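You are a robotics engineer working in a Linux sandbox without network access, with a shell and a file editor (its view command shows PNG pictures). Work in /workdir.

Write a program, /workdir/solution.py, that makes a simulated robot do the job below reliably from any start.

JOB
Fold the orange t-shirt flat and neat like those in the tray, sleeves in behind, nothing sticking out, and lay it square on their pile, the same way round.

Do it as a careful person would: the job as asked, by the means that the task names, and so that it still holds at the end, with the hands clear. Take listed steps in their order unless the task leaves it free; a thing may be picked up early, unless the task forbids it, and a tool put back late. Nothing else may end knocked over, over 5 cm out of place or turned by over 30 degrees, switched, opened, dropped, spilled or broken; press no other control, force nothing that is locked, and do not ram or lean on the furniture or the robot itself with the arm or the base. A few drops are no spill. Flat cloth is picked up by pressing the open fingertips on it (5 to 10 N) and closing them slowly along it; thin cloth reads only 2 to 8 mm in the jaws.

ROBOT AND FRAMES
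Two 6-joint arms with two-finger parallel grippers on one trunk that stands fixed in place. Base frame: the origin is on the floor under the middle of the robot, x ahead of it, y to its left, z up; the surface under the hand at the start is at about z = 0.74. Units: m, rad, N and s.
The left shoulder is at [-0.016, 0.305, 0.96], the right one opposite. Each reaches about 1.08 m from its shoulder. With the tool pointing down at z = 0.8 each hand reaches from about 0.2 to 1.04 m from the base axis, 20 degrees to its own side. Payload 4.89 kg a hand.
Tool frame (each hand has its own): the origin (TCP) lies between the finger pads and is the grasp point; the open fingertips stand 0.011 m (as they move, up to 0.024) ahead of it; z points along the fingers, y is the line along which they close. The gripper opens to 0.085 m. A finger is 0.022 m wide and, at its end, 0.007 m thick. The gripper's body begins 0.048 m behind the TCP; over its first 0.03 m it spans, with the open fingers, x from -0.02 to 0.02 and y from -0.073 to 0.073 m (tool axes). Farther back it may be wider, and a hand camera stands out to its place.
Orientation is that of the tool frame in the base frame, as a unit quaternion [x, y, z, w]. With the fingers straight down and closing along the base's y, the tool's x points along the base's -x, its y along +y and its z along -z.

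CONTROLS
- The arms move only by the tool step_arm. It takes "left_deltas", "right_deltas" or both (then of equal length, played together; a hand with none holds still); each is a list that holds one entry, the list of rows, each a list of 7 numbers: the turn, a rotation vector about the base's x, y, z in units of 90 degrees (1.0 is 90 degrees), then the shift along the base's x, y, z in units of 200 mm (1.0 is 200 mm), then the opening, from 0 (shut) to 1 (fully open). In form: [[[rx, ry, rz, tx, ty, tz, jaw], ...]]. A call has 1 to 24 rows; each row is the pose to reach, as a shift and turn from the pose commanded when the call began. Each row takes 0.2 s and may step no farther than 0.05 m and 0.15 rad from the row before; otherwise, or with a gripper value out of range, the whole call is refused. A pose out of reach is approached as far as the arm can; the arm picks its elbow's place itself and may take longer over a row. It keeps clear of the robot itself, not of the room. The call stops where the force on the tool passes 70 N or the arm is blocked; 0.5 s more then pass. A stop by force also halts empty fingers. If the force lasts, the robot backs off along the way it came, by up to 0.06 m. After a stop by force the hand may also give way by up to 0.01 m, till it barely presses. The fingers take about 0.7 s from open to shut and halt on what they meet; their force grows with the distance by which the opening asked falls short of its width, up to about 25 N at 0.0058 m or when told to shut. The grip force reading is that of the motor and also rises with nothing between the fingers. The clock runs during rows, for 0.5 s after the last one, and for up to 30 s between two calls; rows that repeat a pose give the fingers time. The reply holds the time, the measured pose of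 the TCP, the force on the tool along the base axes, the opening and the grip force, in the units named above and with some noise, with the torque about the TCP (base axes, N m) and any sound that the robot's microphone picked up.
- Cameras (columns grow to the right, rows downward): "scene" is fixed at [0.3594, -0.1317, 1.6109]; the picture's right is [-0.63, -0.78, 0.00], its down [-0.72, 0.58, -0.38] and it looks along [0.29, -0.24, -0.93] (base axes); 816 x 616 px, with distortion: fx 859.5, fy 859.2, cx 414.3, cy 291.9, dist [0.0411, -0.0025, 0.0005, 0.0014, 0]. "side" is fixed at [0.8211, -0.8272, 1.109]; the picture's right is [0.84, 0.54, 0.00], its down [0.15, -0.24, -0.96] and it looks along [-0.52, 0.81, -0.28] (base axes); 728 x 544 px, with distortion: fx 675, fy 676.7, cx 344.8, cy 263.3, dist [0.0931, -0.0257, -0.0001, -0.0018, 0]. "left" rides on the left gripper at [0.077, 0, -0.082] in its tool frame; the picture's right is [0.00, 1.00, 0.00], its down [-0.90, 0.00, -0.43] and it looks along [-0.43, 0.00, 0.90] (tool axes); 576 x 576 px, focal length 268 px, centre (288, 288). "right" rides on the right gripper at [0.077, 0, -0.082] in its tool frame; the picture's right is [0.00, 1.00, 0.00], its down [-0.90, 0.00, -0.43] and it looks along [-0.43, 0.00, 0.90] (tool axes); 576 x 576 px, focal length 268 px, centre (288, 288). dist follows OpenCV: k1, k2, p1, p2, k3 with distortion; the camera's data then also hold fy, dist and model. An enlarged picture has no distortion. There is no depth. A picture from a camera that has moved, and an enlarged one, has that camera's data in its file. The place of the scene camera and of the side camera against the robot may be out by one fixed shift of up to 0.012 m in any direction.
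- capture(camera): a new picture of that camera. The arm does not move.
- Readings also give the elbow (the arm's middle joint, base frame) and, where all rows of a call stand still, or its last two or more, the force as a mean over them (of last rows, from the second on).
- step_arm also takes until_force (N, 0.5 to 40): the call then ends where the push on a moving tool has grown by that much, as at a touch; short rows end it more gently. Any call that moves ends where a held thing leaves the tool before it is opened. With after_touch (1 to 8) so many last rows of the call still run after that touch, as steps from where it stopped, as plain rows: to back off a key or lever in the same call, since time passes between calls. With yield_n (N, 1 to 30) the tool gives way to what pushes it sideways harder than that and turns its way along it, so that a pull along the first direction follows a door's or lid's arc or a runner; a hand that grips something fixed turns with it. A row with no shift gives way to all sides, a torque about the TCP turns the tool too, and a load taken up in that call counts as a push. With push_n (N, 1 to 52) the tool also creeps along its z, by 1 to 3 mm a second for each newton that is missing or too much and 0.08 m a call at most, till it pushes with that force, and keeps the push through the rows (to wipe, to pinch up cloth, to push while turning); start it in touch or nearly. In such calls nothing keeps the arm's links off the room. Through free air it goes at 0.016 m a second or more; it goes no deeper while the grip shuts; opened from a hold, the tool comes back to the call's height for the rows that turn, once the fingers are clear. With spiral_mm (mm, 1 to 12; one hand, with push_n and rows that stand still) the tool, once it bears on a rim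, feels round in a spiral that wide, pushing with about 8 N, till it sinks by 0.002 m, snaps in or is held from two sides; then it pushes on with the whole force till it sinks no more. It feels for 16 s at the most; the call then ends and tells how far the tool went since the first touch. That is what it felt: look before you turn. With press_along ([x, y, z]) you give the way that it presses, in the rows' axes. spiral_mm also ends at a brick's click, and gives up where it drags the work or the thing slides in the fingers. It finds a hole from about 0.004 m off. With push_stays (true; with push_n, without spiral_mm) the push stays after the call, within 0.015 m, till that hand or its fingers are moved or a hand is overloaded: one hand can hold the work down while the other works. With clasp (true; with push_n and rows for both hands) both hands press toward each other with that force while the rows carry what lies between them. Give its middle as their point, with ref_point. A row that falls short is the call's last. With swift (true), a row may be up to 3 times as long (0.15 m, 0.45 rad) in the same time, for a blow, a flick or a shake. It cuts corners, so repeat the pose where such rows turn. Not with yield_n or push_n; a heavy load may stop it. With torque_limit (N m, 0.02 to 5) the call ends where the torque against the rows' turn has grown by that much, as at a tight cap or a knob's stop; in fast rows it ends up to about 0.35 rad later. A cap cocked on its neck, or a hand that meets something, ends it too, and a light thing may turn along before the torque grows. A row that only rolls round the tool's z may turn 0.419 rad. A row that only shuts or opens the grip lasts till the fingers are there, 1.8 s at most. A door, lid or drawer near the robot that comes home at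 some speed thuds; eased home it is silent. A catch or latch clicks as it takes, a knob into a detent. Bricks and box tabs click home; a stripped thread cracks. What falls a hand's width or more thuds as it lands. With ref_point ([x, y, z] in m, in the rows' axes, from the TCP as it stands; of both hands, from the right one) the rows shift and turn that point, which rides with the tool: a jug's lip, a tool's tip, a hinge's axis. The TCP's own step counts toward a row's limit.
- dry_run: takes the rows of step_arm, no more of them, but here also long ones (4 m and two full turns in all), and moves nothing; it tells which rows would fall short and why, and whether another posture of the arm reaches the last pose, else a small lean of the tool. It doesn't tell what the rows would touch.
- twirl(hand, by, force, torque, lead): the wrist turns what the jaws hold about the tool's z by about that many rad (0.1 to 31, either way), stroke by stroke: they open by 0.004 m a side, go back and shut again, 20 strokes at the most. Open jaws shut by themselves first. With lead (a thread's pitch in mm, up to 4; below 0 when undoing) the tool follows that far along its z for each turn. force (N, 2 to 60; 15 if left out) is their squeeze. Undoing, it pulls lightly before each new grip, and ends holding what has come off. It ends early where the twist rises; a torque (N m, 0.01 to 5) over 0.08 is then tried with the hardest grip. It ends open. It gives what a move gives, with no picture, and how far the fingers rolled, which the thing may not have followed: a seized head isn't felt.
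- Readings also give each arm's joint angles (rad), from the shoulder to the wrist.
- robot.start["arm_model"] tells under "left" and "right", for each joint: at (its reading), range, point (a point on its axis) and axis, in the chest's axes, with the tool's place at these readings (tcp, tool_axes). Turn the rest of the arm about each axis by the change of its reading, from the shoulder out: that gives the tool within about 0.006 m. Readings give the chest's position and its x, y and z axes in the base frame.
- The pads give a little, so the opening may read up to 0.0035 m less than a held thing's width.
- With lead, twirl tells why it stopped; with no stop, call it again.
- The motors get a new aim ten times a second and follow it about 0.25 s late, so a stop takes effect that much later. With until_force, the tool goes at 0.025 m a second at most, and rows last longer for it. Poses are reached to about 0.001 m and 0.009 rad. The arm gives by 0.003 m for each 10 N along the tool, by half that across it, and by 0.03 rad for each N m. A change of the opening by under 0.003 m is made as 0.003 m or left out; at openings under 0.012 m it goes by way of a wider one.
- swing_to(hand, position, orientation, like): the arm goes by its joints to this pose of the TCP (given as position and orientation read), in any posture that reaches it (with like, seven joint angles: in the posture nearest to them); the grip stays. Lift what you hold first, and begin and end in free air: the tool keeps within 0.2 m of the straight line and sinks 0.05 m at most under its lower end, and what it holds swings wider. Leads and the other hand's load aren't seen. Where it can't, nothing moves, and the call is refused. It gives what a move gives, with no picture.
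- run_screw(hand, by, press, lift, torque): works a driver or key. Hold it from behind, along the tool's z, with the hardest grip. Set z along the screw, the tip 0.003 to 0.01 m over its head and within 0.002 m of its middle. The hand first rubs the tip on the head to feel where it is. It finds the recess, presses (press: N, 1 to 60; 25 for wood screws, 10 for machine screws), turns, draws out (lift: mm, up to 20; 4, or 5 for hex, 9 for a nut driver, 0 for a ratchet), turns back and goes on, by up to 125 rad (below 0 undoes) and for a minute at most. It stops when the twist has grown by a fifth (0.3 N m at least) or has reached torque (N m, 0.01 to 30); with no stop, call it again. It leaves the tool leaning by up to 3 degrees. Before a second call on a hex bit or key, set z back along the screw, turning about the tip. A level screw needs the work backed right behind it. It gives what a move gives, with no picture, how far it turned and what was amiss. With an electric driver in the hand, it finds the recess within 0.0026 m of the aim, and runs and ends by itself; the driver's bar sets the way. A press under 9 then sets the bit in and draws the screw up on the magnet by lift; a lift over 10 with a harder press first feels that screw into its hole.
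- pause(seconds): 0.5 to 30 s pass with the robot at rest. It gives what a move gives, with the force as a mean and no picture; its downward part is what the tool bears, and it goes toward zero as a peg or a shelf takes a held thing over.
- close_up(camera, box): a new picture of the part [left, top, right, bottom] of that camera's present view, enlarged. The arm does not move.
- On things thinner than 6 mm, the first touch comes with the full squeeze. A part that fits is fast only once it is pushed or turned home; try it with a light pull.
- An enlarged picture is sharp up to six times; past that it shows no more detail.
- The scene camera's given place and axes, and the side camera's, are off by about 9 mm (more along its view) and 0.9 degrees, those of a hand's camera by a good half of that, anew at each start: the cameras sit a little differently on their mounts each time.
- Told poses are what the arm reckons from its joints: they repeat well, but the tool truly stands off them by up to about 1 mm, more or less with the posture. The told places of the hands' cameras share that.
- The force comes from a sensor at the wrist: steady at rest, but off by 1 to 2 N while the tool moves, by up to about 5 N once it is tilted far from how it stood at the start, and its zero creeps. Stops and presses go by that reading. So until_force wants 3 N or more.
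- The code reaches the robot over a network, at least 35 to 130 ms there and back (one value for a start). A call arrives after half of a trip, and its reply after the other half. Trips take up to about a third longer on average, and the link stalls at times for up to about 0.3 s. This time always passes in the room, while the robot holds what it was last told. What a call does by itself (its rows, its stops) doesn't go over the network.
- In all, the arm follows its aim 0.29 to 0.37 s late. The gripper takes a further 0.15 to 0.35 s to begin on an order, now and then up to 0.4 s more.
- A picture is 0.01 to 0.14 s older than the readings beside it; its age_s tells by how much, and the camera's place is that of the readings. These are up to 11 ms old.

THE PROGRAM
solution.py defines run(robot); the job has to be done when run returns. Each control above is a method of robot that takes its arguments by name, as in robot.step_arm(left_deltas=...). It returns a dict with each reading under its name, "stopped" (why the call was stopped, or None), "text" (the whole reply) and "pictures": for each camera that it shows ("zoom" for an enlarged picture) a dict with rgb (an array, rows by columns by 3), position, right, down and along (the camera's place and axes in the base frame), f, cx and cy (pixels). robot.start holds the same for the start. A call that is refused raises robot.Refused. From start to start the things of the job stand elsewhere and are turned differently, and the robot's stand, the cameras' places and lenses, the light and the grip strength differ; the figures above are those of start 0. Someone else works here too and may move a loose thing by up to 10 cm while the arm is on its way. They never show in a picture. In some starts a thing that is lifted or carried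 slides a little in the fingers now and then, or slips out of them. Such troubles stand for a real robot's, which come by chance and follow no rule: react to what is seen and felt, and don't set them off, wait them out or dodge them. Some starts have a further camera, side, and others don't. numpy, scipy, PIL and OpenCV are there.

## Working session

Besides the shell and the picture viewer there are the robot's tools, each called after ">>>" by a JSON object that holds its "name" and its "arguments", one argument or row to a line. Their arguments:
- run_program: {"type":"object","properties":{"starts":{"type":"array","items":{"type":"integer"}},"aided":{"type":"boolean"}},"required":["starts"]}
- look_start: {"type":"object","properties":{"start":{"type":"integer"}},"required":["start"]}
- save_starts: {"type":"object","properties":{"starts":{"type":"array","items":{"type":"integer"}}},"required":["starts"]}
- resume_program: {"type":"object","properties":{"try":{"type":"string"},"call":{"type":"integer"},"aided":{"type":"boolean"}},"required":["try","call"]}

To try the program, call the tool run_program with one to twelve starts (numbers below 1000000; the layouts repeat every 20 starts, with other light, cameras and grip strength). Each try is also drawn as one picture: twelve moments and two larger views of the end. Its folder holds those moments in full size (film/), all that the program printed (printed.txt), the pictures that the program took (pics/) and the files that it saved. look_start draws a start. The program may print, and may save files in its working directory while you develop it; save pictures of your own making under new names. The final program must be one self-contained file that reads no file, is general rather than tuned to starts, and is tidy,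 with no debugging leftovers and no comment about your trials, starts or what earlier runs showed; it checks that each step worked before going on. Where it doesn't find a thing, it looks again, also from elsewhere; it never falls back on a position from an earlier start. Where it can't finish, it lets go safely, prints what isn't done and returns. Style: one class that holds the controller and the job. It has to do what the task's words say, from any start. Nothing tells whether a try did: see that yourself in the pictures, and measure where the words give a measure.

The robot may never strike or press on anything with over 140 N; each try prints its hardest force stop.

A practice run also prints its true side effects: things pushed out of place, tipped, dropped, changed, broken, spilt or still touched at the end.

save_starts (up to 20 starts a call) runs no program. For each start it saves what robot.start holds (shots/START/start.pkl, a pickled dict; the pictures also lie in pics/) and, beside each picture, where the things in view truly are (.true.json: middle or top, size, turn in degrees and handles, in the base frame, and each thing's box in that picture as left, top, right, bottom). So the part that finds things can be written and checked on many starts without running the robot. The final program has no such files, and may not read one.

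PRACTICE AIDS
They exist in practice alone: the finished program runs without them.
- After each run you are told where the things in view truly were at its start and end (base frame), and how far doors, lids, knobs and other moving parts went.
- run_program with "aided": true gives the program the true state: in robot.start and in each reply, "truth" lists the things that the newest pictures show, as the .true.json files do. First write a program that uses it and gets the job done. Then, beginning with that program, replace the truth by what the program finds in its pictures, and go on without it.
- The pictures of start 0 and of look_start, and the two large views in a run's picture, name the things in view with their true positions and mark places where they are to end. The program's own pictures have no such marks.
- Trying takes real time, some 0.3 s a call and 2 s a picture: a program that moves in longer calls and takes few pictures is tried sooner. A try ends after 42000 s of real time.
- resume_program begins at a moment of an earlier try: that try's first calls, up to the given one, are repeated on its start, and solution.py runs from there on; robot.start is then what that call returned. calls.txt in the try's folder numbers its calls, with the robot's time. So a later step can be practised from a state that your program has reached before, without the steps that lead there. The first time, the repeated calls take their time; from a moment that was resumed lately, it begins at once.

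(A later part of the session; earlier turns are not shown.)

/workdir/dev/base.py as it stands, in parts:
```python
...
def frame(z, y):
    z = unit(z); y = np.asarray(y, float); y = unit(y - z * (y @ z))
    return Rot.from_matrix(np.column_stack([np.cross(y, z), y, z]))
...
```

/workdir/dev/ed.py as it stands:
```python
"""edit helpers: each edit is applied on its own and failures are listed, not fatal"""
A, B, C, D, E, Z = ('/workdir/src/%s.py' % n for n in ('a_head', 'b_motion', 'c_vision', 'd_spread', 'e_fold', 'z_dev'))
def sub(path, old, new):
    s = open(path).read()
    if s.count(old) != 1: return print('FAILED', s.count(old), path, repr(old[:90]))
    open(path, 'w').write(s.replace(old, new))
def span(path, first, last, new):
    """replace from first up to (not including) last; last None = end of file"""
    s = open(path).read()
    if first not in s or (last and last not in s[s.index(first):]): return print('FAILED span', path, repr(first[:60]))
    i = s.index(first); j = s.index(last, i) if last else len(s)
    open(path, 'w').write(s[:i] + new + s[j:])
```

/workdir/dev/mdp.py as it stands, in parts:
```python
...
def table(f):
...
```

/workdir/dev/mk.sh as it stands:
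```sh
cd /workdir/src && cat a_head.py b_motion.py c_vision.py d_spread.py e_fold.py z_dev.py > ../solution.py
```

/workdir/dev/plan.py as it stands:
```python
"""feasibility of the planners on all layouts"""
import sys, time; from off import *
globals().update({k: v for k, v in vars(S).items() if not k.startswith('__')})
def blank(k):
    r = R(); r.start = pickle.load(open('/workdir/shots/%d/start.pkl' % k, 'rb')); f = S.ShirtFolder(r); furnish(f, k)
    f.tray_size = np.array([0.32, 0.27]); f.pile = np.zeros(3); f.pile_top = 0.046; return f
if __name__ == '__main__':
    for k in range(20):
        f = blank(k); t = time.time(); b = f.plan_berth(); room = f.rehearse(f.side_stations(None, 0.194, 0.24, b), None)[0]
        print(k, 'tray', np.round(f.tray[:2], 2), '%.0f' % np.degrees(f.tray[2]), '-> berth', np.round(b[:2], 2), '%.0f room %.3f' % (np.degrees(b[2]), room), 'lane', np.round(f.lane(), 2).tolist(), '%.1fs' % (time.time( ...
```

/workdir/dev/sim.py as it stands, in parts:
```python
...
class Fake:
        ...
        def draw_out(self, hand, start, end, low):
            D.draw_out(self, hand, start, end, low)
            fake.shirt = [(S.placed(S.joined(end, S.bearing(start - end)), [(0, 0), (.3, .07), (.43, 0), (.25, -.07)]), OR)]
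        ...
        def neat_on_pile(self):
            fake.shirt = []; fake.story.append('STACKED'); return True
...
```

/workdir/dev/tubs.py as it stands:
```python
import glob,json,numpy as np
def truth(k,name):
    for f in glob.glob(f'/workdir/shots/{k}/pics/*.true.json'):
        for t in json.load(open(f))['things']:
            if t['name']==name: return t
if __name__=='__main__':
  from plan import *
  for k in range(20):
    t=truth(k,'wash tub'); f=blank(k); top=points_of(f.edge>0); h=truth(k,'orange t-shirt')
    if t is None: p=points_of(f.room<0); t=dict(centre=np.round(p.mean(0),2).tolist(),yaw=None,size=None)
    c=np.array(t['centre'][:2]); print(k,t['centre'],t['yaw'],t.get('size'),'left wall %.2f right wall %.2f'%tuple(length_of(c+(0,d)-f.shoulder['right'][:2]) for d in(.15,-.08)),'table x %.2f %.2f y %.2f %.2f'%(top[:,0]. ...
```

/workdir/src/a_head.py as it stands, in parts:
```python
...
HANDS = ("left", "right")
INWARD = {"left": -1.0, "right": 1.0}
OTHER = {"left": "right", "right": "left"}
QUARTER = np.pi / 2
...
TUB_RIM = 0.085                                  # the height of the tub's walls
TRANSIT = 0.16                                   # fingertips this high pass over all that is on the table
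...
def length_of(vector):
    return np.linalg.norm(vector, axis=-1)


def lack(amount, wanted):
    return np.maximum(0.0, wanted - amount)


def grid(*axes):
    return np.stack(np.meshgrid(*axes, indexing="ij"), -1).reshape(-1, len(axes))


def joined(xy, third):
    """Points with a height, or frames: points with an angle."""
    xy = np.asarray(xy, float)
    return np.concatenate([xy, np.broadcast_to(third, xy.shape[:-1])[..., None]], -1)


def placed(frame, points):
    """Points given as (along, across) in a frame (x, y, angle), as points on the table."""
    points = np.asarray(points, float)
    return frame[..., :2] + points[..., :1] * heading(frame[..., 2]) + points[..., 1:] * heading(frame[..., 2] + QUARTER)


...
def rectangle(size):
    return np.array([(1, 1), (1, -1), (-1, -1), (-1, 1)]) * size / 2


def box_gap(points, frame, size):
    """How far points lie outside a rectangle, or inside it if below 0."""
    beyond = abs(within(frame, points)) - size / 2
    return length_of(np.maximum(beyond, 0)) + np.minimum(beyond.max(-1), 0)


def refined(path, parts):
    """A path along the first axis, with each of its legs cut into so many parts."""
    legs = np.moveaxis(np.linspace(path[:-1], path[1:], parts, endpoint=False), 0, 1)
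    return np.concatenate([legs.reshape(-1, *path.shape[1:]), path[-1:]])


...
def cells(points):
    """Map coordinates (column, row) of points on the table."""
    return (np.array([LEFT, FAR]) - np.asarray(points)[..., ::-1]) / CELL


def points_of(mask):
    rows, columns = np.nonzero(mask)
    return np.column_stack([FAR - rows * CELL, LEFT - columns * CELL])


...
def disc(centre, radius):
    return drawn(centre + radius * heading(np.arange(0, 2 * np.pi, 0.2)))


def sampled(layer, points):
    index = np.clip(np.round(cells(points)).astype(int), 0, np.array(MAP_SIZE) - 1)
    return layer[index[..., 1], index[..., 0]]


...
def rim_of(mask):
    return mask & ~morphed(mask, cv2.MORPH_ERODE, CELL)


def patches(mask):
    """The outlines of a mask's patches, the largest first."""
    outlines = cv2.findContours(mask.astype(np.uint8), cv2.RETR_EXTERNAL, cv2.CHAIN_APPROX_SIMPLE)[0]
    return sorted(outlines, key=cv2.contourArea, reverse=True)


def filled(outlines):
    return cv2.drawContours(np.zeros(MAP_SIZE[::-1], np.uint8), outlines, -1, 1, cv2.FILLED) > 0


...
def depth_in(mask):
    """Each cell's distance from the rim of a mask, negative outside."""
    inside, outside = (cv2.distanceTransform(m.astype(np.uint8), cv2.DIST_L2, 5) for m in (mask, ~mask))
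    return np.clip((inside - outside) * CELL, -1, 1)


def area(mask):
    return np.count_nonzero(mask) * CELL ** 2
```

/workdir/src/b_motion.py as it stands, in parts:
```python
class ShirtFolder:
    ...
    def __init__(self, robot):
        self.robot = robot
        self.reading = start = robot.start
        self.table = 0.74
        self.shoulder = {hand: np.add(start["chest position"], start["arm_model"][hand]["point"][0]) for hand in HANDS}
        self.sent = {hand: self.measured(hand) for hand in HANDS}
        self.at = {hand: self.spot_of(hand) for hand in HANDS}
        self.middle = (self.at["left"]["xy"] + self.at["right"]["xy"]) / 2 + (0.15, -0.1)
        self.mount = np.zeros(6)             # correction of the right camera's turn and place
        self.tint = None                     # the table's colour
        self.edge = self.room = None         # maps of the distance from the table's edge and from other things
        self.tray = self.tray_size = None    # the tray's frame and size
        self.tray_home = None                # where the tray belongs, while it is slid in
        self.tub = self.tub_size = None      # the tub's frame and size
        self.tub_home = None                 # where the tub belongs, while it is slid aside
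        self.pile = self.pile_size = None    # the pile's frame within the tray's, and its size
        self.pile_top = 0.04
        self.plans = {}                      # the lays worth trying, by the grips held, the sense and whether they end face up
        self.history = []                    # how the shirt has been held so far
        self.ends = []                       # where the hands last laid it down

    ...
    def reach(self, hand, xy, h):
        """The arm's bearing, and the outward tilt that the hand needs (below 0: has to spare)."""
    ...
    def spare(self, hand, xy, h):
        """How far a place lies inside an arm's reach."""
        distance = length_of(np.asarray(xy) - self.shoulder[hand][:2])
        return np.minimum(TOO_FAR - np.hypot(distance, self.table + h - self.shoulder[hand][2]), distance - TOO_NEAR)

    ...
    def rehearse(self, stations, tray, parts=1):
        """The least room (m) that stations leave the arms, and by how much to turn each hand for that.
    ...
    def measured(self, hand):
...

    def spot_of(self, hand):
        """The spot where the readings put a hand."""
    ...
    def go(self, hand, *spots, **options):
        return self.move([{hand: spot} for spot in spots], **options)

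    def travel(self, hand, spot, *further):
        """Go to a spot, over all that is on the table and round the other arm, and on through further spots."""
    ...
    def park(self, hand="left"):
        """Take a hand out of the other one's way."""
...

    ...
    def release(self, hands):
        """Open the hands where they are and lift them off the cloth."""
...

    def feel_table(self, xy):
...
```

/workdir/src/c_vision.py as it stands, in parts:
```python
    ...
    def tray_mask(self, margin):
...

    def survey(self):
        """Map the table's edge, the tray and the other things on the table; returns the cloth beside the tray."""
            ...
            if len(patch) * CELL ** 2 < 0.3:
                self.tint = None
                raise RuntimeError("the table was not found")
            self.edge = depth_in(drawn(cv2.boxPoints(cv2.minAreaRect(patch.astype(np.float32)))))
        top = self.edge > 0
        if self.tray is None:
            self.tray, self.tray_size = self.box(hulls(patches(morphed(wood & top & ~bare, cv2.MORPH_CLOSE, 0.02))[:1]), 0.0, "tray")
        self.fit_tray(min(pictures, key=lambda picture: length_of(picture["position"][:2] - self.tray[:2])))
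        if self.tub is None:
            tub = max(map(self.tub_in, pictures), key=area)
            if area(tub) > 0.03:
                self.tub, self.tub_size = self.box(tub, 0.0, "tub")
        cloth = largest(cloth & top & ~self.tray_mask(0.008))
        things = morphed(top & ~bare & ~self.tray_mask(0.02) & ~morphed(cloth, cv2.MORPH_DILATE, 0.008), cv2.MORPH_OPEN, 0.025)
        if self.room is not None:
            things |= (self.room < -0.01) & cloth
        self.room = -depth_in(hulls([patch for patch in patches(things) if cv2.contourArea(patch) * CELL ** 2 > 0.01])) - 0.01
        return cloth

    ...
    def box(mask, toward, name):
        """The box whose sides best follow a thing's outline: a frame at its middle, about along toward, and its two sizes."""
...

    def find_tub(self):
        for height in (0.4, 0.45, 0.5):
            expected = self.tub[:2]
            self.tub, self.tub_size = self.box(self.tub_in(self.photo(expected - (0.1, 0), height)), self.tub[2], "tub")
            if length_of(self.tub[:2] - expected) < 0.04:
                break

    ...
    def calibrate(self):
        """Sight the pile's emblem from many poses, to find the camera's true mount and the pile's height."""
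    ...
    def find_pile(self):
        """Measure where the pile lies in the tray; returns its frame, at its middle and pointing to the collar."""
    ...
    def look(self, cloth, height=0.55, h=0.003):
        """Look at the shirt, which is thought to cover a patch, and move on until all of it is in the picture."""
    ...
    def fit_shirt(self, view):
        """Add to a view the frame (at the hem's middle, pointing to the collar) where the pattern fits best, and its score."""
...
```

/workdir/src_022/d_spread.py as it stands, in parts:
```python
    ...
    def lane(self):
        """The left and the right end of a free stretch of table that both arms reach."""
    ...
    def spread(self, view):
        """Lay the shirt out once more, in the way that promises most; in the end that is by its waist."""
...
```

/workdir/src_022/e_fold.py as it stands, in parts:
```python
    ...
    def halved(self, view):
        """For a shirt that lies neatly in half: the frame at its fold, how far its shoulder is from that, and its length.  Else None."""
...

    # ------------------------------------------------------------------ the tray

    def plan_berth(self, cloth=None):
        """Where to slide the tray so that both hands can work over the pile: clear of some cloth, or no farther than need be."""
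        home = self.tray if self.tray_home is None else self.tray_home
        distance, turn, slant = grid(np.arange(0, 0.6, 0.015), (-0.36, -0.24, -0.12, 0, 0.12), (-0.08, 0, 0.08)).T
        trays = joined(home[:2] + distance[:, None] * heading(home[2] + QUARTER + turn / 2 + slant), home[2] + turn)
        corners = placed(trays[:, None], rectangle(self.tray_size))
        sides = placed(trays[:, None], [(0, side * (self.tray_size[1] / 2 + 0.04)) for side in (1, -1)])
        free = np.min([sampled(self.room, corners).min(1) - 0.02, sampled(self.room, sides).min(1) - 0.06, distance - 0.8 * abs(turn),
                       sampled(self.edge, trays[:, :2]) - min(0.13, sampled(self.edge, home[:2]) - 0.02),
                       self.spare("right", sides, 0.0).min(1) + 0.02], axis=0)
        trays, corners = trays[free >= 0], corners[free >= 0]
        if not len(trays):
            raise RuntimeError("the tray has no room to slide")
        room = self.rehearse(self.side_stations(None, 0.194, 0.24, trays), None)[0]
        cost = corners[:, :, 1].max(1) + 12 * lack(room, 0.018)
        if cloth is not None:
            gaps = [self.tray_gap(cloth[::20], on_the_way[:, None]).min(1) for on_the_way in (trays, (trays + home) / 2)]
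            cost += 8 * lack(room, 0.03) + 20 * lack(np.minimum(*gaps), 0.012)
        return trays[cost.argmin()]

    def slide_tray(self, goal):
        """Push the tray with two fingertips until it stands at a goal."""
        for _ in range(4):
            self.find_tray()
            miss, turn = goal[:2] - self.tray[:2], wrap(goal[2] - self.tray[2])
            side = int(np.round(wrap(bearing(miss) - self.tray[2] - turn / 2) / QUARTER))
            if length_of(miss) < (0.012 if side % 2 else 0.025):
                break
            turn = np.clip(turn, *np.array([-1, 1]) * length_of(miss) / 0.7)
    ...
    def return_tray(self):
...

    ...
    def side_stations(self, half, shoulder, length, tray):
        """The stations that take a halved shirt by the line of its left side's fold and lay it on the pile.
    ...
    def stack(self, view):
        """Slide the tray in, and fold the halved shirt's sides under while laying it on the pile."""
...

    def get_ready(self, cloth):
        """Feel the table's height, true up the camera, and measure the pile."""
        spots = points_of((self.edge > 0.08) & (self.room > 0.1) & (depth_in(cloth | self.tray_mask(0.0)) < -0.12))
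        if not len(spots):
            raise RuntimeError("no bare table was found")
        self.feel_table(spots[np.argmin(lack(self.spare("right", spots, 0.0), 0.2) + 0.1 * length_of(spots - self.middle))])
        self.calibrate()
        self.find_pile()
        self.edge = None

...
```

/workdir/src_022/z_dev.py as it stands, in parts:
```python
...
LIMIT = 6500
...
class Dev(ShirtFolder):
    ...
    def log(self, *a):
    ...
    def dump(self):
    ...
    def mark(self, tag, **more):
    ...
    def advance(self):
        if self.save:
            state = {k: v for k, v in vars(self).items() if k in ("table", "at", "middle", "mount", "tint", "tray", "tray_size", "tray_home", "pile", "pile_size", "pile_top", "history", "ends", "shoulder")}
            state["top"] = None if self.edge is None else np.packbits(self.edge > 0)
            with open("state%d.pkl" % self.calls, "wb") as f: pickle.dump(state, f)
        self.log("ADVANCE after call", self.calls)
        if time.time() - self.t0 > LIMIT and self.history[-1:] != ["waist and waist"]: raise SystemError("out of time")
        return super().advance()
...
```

```bash
cd /workdir && PYTHONPATH=dev python3 - <<'EOF'
from ed import *
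span(E, '    # ------------------------------------------------------------------ the tray', '    def plan_berth', '''    # ------------------------------------------------------------------ the tub

    def tub_way(self, goal):
        """The frames that the tub passes on its way to a goal, keeping to the far side of the table, and the spots that hold it there."""
        corner = joined(np.maximum(self.tub[:2], goal[..., :2]), np.where(goal[..., 1] < self.tub[1], goal[..., 2], self.tub[2]))
        frames = refined(np.array(np.broadcast_arrays(self.tub, corner, goal)), 6)
        return frames, placed(frames, (0.002 - self.tub_size[0] / 2, -0.05))

    def slide_tub(self, goal):
        """Take the tub by its near wall and slide it until it stands at a goal."""
        for _ in range(4):
            self.find_tub()
            if length_of(goal[:2] - self.tub[:2]) < 0.015 and abs(goal[2] - self.tub[2]) < 0.1:
                return
            spots = [dict(xy=xy, yaw=frame[2] + QUARTER, lean=np.zeros(2), speed=0.15) for frame, xy in zip(*self.tub_way(goal))]
            self.travel("right", dict(spots[0], h=TRANSIT, jaw=0.8, speed=0.5))
            if self.go("right", dict(h=TUB_RIM - 0.035, speed=0.1), until_force=6):
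                continue
            self.go("right", dict(jaw=0))
            if self.reading["right_width"] > 0.0005:
                self.go("right", *spots[6::2])
                self.tub = goal
            self.release(["right"])
        raise RuntimeError("the tub could not be slid into place")

    def clear_tub(self):
        """Slide the tub as far to the right as it goes, behind the tray, to free the middle of the table."""
        cloth = self.survey()
        if self.tub is None:
            return True
        self.find_tub()
        others = [patch for patch in patches(self.room < -0.01) if cv2.pointPolygonTest(patch, cells(self.tub[:2]), False) < 0]
        goals = joined(self.tub[:2] + grid(np.arange(0, 0.2, 0.01), np.arange(0, -1.0, -0.03)), 0.0)
        frames, grips = self.tub_way(goals)
        things = points_of(rim_of(cloth | filled(others) | self.tray_mask(0.04)))[::8]
        cost = goals[:, 1] + 5 * lack(box_gap(things, frames[..., None, :], self.tub_size).min((0, 2)), 0.05)
        cost += 30 * lack(sampled(self.edge, frames[..., :2]), min(0.14, sampled(self.edge, self.tub[:2]) - 0.01)).max(0)
        cost += 20 * lack(-self.reach("right", grips[6:], TUB_RIM)[1], 0.0).max(0)
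        if goals[cost.argmin(), 1] < self.tub[1] - 0.3 and self.reach("right", grips[0, 0], TUB_RIM)[1] < 0.15:
            if self.tub_home is None:
                self.tub_home = self.tub
            self.slide_tub(goals[cost.argmin()])
        return True

    def return_tub(self):
        if self.tub_home is not None:
            self.survey()
            self.slide_tub(self.tub_home)
        return True

    # ------------------------------------------------------------------ the tray

''')
sub(C, '''        if self.tub is None:
            tub = max(map(self.tub_in, pictures), key=area)
            if area(tub) > 0.03:
                self.tub, self.tub_size = self.box(tub, 0.0, "tub")
''', '''        tub = max(map(self.tub_in, pictures), key=area)
        if area(tub) > 0.03:
            self.tub, self.tub_size = self.box(tub, 0.0, "tub")
''')
sub(E, '''            self.tray_home = None
''', '''            self.tray_home = None
        return True
''')
sub(E, '''        free = np.min([sampled(self.room, corners).min(1) - 0.02, sampled(self.room, sides).min(1) - 0.06, distance - 0.8 * abs(turn),
''', '''        swept = np.linspace(placed(home, rectangle(self.tray_size)), corners, 5)[1:]
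        free = np.min([sampled(self.room, swept).min((0, 2)) - 0.01, sampled(self.room, sides).min(1) - 0.06, distance - 0.8 * abs(turn),
''')
span(E, '    def get_ready(self, cloth):', None, '''    def get_ready(self):
        """Map the table, feel its height, true up the camera, and measure the pile."""
        cloth = self.survey()
        spots = points_of((self.edge > 0.08) & (self.room > 0.1) & (depth_in(cloth | self.tray_mask(0.0)) < -0.12))
        if not len(spots):
            raise RuntimeError("no bare table was found")
        self.feel_table(spots[np.argmin(lack(self.spare("right", spots, 0.0), 0.2) + 0.1 * length_of(spots - self.middle))])
        self.calibrate()
        self.find_pile()
        self.edge = None
        return True

    def advance(self):
        """Do the step that the shirt's state calls for; True once it lies neatly on the pile."""
        if self.tray_home is not None and self.history[-1] == "side":
            if self.neat_on_pile():
                return True
        view = self.look(self.survey())
        self.fit_shirt(view)
        if self.halved(view) and self.history[-3:] != ["side"] * 3:
            self.stack(view)
        elif self.tray_home is not None:
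            self.return_tray()
        else:
            self.spread(view)
        return False

    def withdraw(self):
        self.park("right")
        return True

    def let_go(self, order):
        """Leave the hands empty, with the shirt on the table, and the left arm out of the way."""
        self.sent = {hand: self.measured(hand) for hand in HANDS}
        self.at = {hand: self.spot_of(hand) for hand in HANDS}
        shut = sorted((hand for hand in HANDS if self.at[hand]["jaw"] == 0), key=lambda hand: self.reading[hand + "_width"])
        carrying = [hand for hand in shut if self.at[hand]["h"] > 0.07][-1:]
        if len(shut) > len(carrying):
            self.release([hand for hand in shut if hand not in carrying])
        for hand in carrying:
            self.park(OTHER[hand])
            self.draw_out(hand, *self.lane()[::int(INWARD[hand])], 0.06)
            self.release([hand])
        for hand in order:
            self.park(hand)

    def persist(self, step, tries):
        """Repeat a step, each time with empty hands, until it reports success; False if it never does."""
        troubles = 0
        for _ in range(tries):
            try:
                self.let_go(("right", "left") if troubles in (2, 4) else ("left",))
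                if step():
                    return True
                troubles = 0
            except RuntimeError as trouble:
                self.troubled(trouble)
                troubles += 1
                if troubles > 7:
                    break
        return False

    def troubled(self, trouble):
        print("Trying again:", trouble)

    def run(self):
        ready = self.persist(self.get_ready, 4)
        if ready:
            self.persist(self.clear_tub, 3)
        if not (ready and self.persist(self.advance, 36)):
            print("Not done: the shirt does not lie neatly folded on the pile.")
        for step, failure in ((self.return_tray, "the tray is not back in its place"), (self.return_tub, "the tub is not back in its place"),
                              (self.withdraw, "the hands are not withdrawn")):
            if not self.persist(step, 4):
                print("Not done: %s." % failure)
''')
sub(Z, '''    def slide_tray(self, goal):''', '''    def find_tub(self):
        super().find_tub(); self.mark("tub", frame=self.tub, box=(-0.25, 0.25, -0.2, 0.2), level=0.085); t = self.truth.get("wash tub")
        self.log("TUB", np.round(self.tub[:2], 3), "%.1f" % np.degrees(self.tub[2]), np.round(self.tub_size, 3), t and (t["centre"], t["yaw"] + 90))
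    def slide_tub(self, goal):
        self.log("TUBGOAL", np.round(goal, 3)); super().slide_tub(goal)
    def slide_tray(self, goal):''')
sub(Z, '''"tray_home", "pile",''', '''"tray_home", "tub", "tub_size", "tub_home", "pile",''')
sub(Z, '''        if time.time() - self.t0 > LIMIT and self.history[-1:] != ["waist and waist"]: raise SystemError("out of time")''',
 '''        if time.time() - self.t0 > LIMIT and self.history[-1:] not in (["waist and waist"], ["side"]): self.log("OUT OF TIME"); print("OUT OF TIME"); return True''')
EOF
cat > dev/tubtest.py <<'EOF'

def run(robot):
    d = Dev(robot)
    def tray_trip():
        d.survey(); d.find_pile(); d.tray_home = d.tray; b = d.plan_berth()
        d.log("BERTH", np.round(b, 3), "room %.3f" % d.rehearse(d.side_stations(None, 0.194, 0.24, b), None)[0])
        d.tray_home = None
        return True
    d.advance = tray_trip
    try: d.run()
    except Exception as e:
        d.log(traceback.format_exc()); print("CRASH", repr(e)[:150])
    d.dump()
EOF
sh dev/mk.sh; cd dev; python3 - <<'EOF'
from plan import *
from tubs import truth
import time
for k in range(20):
    f=blank(k); t=truth(k,'wash tub'); h=np.array(truth(k,'orange t-shirt')['centre'][:2])
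    c=np.array(t['centre'][:2]) if t else points_of(f.room<0).mean(0); f.tub=joined(c,np.radians(t['yaw']+90) if t else 0); f.tub_size=np.array([.3,.23])
    f.survey=lambda: disc(h,.12); f.find_tub=lambda: None; out=[]; f.slide_tub=out.append; t0=time.time(); f.clear_tub()
    if not out: print(k,'stay'); continue
    fr,g=f.tub_way(out[0]); tray=points_of(rim_of(f.tray_mask(0)))
    print(k,np.round(f.tub,2),'->',np.round(out[0],2),'edge %.2f heap %.3f tray %.3f tilt %.2f  %.1fs'%(sampled(f.edge,fr[:,:2]).min(),box_gap(points_of(disc(h,.12)),fr[:,None],f.tub_size).min(),box_gap(tray,fr[:,None],f.tub_size).min(),f.reach('right',g,.05)[1].max(),time.time()-t0))
EOF
```

```text
0 [ 0.87 -0.12  0.  ] -> [ 0.96 -0.86  0.  ] edge 0.16 heap 0.128 tray 0.100 tilt -0.02  0.2s
1 [ 0.74 -0.01 -0.28] -> [ 0.88 -0.88  0.  ] edge 0.15 heap 0.151 tray 0.089 tilt -0.21  0.2s
2 [ 0.86 -0.04  0.14] -> [ 0.92 -0.91  0.  ] edge 0.15 heap 0.145 tray 0.103 tilt -0.03  0.2s
3 [ 0.82 -0.15  0.05] -> [ 0.92 -0.9   0.  ] edge 0.15 heap 0.124 tray 0.092 tilt -0.06  0.2s
4 [0.98 0.08 0.  ] -> [ 0.98 -0.82  0.  ] edge 0.15 heap 0.103 tray 0.099 tilt -0.02  0.2s
5 [ 0.77 -0.11 -0.35] -> [ 0.88 -0.95  0.  ] edge 0.15 heap 0.129 tray 0.077 tilt -0.06  0.2s
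6 [ 0.77 -0.07 -0.02] -> [ 0.87 -0.97  0.  ] edge 0.14 heap 0.137 tray 0.099 tilt -0.05  0.2s
7 [1.03 0.02 0.  ] -> [ 1.03 -0.76  0.  ] edge 0.15 heap 0.100 tray 0.040 tilt 0.02  0.2s
8 [0.9  0.03 0.  ] -> [ 0.92 -0.9   0.  ] edge 0.14 heap 0.121 tray 0.095 tilt -0.06  0.2s
9 [ 0.86 -0.03  0.  ] -> [ 0.93 -0.9   0.  ] edge 0.14 heap 0.085 tray 0.089 tilt -0.02  0.2s
10 [ 0.94 -0.08 -0.07] -> [ 1.05 -0.68  0.  ] edge 0.15 heap 0.121 tray 0.084 tilt -0.03  0.2s
11 [ 0.85  0.01 -0.03] -> [ 0.99 -0.8   0.  ] edge 0.14 heap 0.147 tray 0.096 tilt -0.06  0.2s
12 [0.87 0.04 0.  ] -> [ 0.98 -0.83  0.  ] edge 0.13 heap 0.146 tray 0.102 tilt -0.04  0.2s
13 [ 0.89 -0.01  0.  ] -> [ 1.   -0.79  0.  ] edge 0.13 heap 0.153 tray 0.095 tilt -0.02  0.2s
14 [0.86 0.05 0.14] -> [ 0.95 -0.82  0.  ] edge 0.15 heap 0.124 tray 0.106 tilt -0.11  0.2s
15 [ 0.93 -0.04  0.  ] -> [ 0.94 -0.88  0.  ] edge 0.16 heap 0.094 tray 0.090 tilt -0.04  0.2s
16 [ 0.98 -0.07  0.  ] -> [ 0.98 -0.82  0.  ] edge 0.15 heap 0.084 tray 0.096 tilt -0.04  0.2s
17 [ 0.86 -0.03  0.02] -> [ 0.98 -0.81  0.  ] edge 0.15 heap 0.154 tray 0.094 tilt -0.05  0.2s
18 [ 0.9  -0.11  0.33] -> [ 0.97 -0.83  0.  ] edge 0.16 heap 0.117 tray 0.097 tilt -0.06  0.2s
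19 [ 0.89 -0.1  -0.16] -> [ 0.98 -0.82  0.  ] edge 0.14 heap 0.132 tray 0.084 tilt -0.04  0.2s
```

```bash
cd /workdir && cat dev/tubtest.py >> solution.py && python3 -c "import ast;ast.parse(open('solution.py').read())"
```

```text
(no output)
```

>>> {"name": "run_program", "arguments": {
  "starts": [340,322,318,334,356,314,301,307,304,310,305,313],
  "aided": true
}}

```text
start 340: the program ran to its end; ended at 118 s after 81 calls; force stops 0; side effects: none; picture: runs/028_start340/film.png
truly, at the start (base frame, m): orange t-shirt middle [0.561, -0.43, 0.775], its own corners (two of the hem, then the upper outer ends) [[0.642, -0.435, 0.742], [0.566, -0.453, 0.741], [0.544, -0.332, 0.741], [0.622, -0.503, 0.743]], the middle of its top edge [0.47, -0.377, 0.741], 17% lying open; folded club shirt middle [0.522, -0.856, 0.776], turned -77.0 degrees
truly, at the end (base frame, m): orange t-shirt middle [0.561, -0.43, 0.775], its own corners (two of the hem, then the upper outer ends) [[0.642, -0.435, 0.742], [0.566, -0.453, 0.741], [0.544, -0.332, 0.741], [0.622, -0.503, 0.743]], the middle of its top edge [0.47, -0.377, 0.741], 17% lying open; folded club shirt middle [0.522, -0.856, 0.776], turned -77.0 degrees; folded club shirt middle [0.524, -0.858, 0.755], turned -80.0 degrees

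start 322: the program ran to its end; ended at 110 s after 81 calls; force stops 0; side effects: none; picture: runs/028_start322/film.png
truly, at the start (base frame, m): orange t-shirt middle [0.511, -0.38, 0.775], its own corners (two of the hem, then the upper outer ends) [[0.592, -0.385, 0.742], [0.516, -0.403, 0.741], [0.494, -0.282, 0.741], [0.572, -0.453, 0.743]], the middle of its top edge [0.42, -0.327, 0.741], 17% lying open; folded club shirt middle [0.481, -0.764, 0.776], turned -75.0 degrees; folded club shirt middle [0.483, -0.766, 0.755], turned -78.0 degrees; shirt tray middle [0.482, -0.771, 0.747], turned -77.0 degrees; wash tub middle [0.865, -0.038, 0.782], turned -82.0 degrees
truly, at the end (base frame, m): orange t-shirt middle [0.511, -0.38, 0.775], its own corners (two of the hem, then the upper outer ends) [[0.592, -0.385, 0.742], [0.516, -0.403, 0.741], [0.494, -0.282, 0.741], [0.572, -0.453, 0.743]], the middle of its top edge [0.42, -0.327, 0.741], 17% lying open; folded club shirt middle [0.481, -0.764, 0.776], turned -75.0 degrees; folded club shirt middle [0.483, -0.766, 0.755], turned -78.0 degrees; shirt tray middle [0.482, -0.771, 0.747], turned -77.0 degrees

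start 318: the program ran to its end; ended at 145 s after 119 calls; force stops 0; side effects: none; picture: runs/028_start318/film.png
truly, at the start (base frame, m): orange t-shirt middle [0.579, -0.41, 0.775], its own corners (two of the hem, then the upper outer ends) [[0.498, -0.406, 0.742], [0.574, -0.387, 0.741], [0.595, -0.508, 0.741], [0.518, -0.337, 0.743]], the middle of its top edge [0.67, -0.463, 0.741], 17% lying open; folded club shirt middle [0.536, -0.777, 0.776], turned -96.0 degrees; folded club shirt middle [0.533, -0.791, 0.755], turned -99.0 degrees; shirt tray middle [0.535, -0.784, 0.747], turned -97.0 degrees
truly, at the end (base frame, m): orange t-shirt middle [0.579, -0.41, 0.775], its own corners (two of the hem, then the upper outer ends) [[0.498, -0.406, 0.742], [0.574, -0.387, 0.741], [0.595, -0.508, 0.741], [0.518, -0.337, 0.743]], the middle of its top edge [0.67, -0.463, 0.741], 17% lying open; folded club shirt middle [0.536, -0.777, 0.776], turned -96.0 degrees; folded club shirt middle [0.533, -0.791, 0.755], turned -99.0 degrees; shirt tray middle [0.535, -0.784, 0.747], turned -97.0 degrees
Not done: the shirt does not lie neatly folded on the pile.

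start 334: the program ran to its end; ended at 111 s after 81 calls; force stops 0; side effects: none; picture: runs/028_start334/film.png
truly, at the start (base frame, m): orange t-shirt middle [0.561, -0.28, 0.775], its own corners (two of the hem, then the upper outer ends) [[0.642, -0.285, 0.742], [0.566, -0.303, 0.741], [0.544, -0.182, 0.741], [0.622, -0.353, 0.743]], the middle of its top edge [0.47, -0.227, 0.741], 17% lying open; folded club shirt middle [0.521, -0.673, 0.776], turned -82.0 degrees; folded club shirt middle [0.524, -0.676, 0.755], turned -85.0 degrees; shirt tray middle [0.521, -0.68, 0.747], turned -84.0 degrees; wash tub middle [0.864, 0.048, 0.782], turned -82.0 degrees
truly, at the end (base frame, m): orange t-shirt middle [0.561, -0.28, 0.775], its own corners (two of the hem, then the upper outer ends) [[0.642, -0.285, 0.742], [0.566, -0.303, 0.741], [0.544, -0.182, 0.741], [0.622, -0.353, 0.743]], the middle of its top edge [0.47, -0.227, 0.741], 17% lying open; folded club shirt middle [0.521, -0.673, 0.776], turned -82.0 degrees; folded club shirt middle [0.524, -0.676, 0.755], turned -85.0 degrees; shirt tray middle [0.521, -0.68, 0.747], turned -84.0 degrees

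start 356: the program ran to its end; ended at 110 s after 81 calls; force stops 0; side effects: none; picture: runs/028_start356/film.png
truly, at the start (base frame, m): orange t-shirt middle [0.629, -0.41, 0.775], its own corners (two of the hem, then the upper outer ends) [[0.548, -0.406, 0.742], [0.624, -0.387, 0.741], [0.645, -0.508, 0.741], [0.568, -0.337, 0.743]], the middle of its top edge [0.72, -0.463, 0.741], 17% lying open; folded club shirt middle [0.576, -0.857, 0.776], turned -86.0 degrees
truly, at the end (base frame, m): orange t-shirt middle [0.629, -0.41, 0.775], its own corners (two of the hem, then the upper outer ends) [[0.548, -0.406, 0.742], [0.624, -0.387, 0.741], [0.645, -0.508, 0.741], [0.568, -0.337, 0.743]], the middle of its top edge [0.72, -0.463, 0.741], 17% lying open; folded club shirt middle [0.576, -0.857, 0.776], turned -86.0 degrees

start 314: the program ran to its end; ended at 145 s after 119 calls; force stops 0; side effects: none; picture: runs/028_start314/film.png
truly, at the start (base frame, m): orange t-shirt middle [0.561, -0.28, 0.775], its own corners (two of the hem, then the upper outer ends) [[0.642, -0.285, 0.742], [0.566, -0.303, 0.741], [0.544, -0.182, 0.741], [0.622, -0.353, 0.743]], the middle of its top edge [0.47, -0.227, 0.741], 17% lying open; folded club shirt middle [0.521, -0.673, 0.776], turned -82.0 degrees; wash tub middle [0.864, 0.048, 0.782], turned -82.0 degrees; folded club shirt middle [0.524, -0.676, 0.755], turned -85.0 degrees
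truly, at the end (base frame, m): orange t-shirt middle [0.561, -0.28, 0.775], its own corners (two of the hem, then the upper outer ends) [[0.642, -0.285, 0.742], [0.566, -0.303, 0.741], [0.544, -0.182, 0.741], [0.622, -0.353, 0.743]], the middle of its top edge [0.47, -0.227, 0.741], 17% lying open; folded club shirt middle [0.521, -0.673, 0.776], turned -82.0 degrees; folded club shirt middle [0.524, -0.676, 0.755], turned -85.0 degrees; shirt tray middle [0.521, -0.68, 0.747], turned -84.0 degrees
Not done: the shirt does not lie neatly folded on the pile.

start 301: the program ran to its end; ended at 116 s after 81 calls; force stops 0; side effects: none; picture: runs/028_start301/film.png
truly, at the start (base frame, m): orange t-shirt middle [0.461, -0.33, 0.775], its own corners (two of the hem, then the upper outer ends) [[0.542, -0.335, 0.742], [0.466, -0.353, 0.741], [0.444, -0.232, 0.741], [0.522, -0.403, 0.743]], the middle of its top edge [0.37, -0.277, 0.741], 17% lying open; folded club shirt middle [0.432, -0.684, 0.776], turned -75.0 degrees; folded club shirt middle [0.434, -0.686, 0.755], turned -77.0 degrees; shirt tray middle [0.432, -0.691, 0.747], turned -76.0 degrees; wash tub middle [0.741, -0.009, 0.782], turned -106.0 degrees
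truly, at the end (base frame, m): orange t-shirt middle [0.461, -0.33, 0.775], its own corners (two of the hem, then the upper outer ends) [[0.542, -0.335, 0.742], [0.466, -0.353, 0.741], [0.444, -0.232, 0.741], [0.522, -0.403, 0.743]], the middle of its top edge [0.37, -0.277, 0.741], 17% lying open; folded club shirt middle [0.432, -0.684, 0.776], turned -75.0 degrees; folded club shirt middle [0.434, -0.686, 0.755], turned -77.0 degrees; shirt tray middle [0.432, -0.691, 0.747], turned -76.0 degrees

start 307: the program ran to its end; ended at 107 s after 79 calls; force stops 0; side effects: none; picture: runs/028_start307/film.png
truly, at the start (base frame, m): orange t-shirt middle [0.661, -0.33, 0.775], its own corners (two of the hem, then the upper outer ends) [[0.742, -0.335, 0.742], [0.666, -0.353, 0.741], [0.644, -0.232, 0.741], [0.722, -0.403, 0.743]], the middle of its top edge [0.57, -0.277, 0.741], 17% lying open
truly, at the end (base frame, m): orange t-shirt middle [0.661, -0.33, 0.775], its own corners (two of the hem, then the upper outer ends) [[0.742, -0.335, 0.742], [0.666, -0.353, 0.741], [0.644, -0.232, 0.741], [0.722, -0.403, 0.743]], the middle of its top edge [0.57, -0.277, 0.741], 17% lying open; folded club shirt middle [0.654, -0.756, 0.776], turned -101.0 degrees

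start 304: the program ran to its end; ended at 120 s after 81 calls; force stops 0; side effects: none; picture: runs/028_start304/film.png
truly, at the start (base frame, m): orange t-shirt middle [0.611, -0.28, 0.775], its own corners (two of the hem, then the upper outer ends) [[0.692, -0.285, 0.742], [0.616, -0.303, 0.741], [0.594, -0.182, 0.741], [0.672, -0.353, 0.743]], the middle of its top edge [0.52, -0.227, 0.741], 17% lying open; folded club shirt middle [0.568, -0.695, 0.776], turned -84.0 degrees; folded club shirt middle [0.571, -0.7, 0.755], turned -87.0 degrees; shirt tray middle [0.568, -0.702, 0.747], turned -85.0 degrees
truly, at the end (base frame, m): orange t-shirt middle [0.611, -0.28, 0.775], its own corners (two of the hem, then the upper outer ends) [[0.692, -0.285, 0.742], [0.616, -0.303, 0.741], [0.594, -0.182, 0.741], [0.672, -0.353, 0.743]], the middle of its top edge [0.52, -0.227, 0.741], 17% lying open; folded club shirt middle [0.568, -0.695, 0.776], turned -84.0 degrees; folded club shirt middle [0.571, -0.7, 0.755], turned -87.0 degrees; shirt tray middle [0.568, -0.702, 0.747], turned -85.0 degrees

start 310: the program ran to its end; ended at 112 s after 81 calls; force stops 0; side effects: none; picture: runs/028_start310/film.png
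truly, at the start (base frame, m): orange t-shirt middle [0.661, -0.43, 0.775], its own corners (two of the hem, then the upper outer ends) [[0.742, -0.435, 0.742], [0.666, -0.453, 0.741], [0.644, -0.332, 0.741], [0.722, -0.503, 0.743]], the middle of its top edge [0.57, -0.377, 0.741], 17% lying open; folded club shirt middle [0.66, -0.798, 0.776], turned -85.0 degrees; folded club shirt middle [0.662, -0.802, 0.755], turned -87.0 degrees; shirt tray middle [0.659, -0.805, 0.747], turned -86.0 degrees
truly, at the end (base frame, m): orange t-shirt middle [0.661, -0.43, 0.775], its own corners (two of the hem, then the upper outer ends) [[0.742, -0.435, 0.742], [0.666, -0.453, 0.741], [0.644, -0.332, 0.741], [0.722, -0.503, 0.743]], the middle of its top edge [0.57, -0.377, 0.741], 17% lying open

start 305: the program ran to its end; ended at 112 s after 81 calls; force stops 0; side effects: none; picture: runs/028_start305/film.png
truly, at the start (base frame, m): orange t-shirt middle [0.479, -0.41, 0.775], its own corners (two of the hem, then the upper outer ends) [[0.398, -0.406, 0.742], [0.474, -0.387, 0.741], [0.495, -0.508, 0.741], [0.418, -0.337, 0.743]], the middle of its top edge [0.57, -0.463, 0.741], 17% lying open; wash tub middle [0.767, -0.114, 0.782], turned -110.0 degrees; folded club shirt middle [0.455, -0.855, 0.776], turned -86.0 degrees
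truly, at the end (base frame, m): orange t-shirt middle [0.479, -0.41, 0.775], its own corners (two of the hem, then the upper outer ends) [[0.398, -0.406, 0.742], [0.474, -0.387, 0.741], [0.495, -0.508, 0.741], [0.418, -0.337, 0.743]], the middle of its top edge [0.57, -0.463, 0.741], 17% lying open; folded club shirt middle [0.455, -0.855, 0.776], turned -86.0 degrees; folded club shirt middle [0.456, -0.861, 0.755], turned -88.0 degrees

start 313: the program ran to its end; ended at 118 s after 81 calls; force stops 0; side effects: none; picture: runs/028_start313/film.png
truly, at the start (base frame, m): orange t-shirt middle [0.579, -0.36, 0.775], its own corners (two of the hem, then the upper outer ends) [[0.498, -0.356, 0.742], [0.574, -0.337, 0.741], [0.595, -0.458, 0.741], [0.518, -0.287, 0.743]], the middle of its top edge [0.67, -0.413, 0.741], 17% lying open; wash tub middle [0.852, -0.021, 0.782], turned -92.0 degrees
truly, at the end (base frame, m): orange t-shirt middle [0.579, -0.36, 0.775], its own corners (two of the hem, then the upper outer ends) [[0.498, -0.356, 0.742], [0.574, -0.337, 0.741], [0.595, -0.458, 0.741], [0.518, -0.287, 0.743]], the middle of its top edge [0.67, -0.413, 0.741], 17% lying open; folded club shirt middle [0.561, -0.823, 0.776], turned -106.0 degrees; folded club shirt middle [0.556, -0.833, 0.755], turned -108.0 degrees
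```

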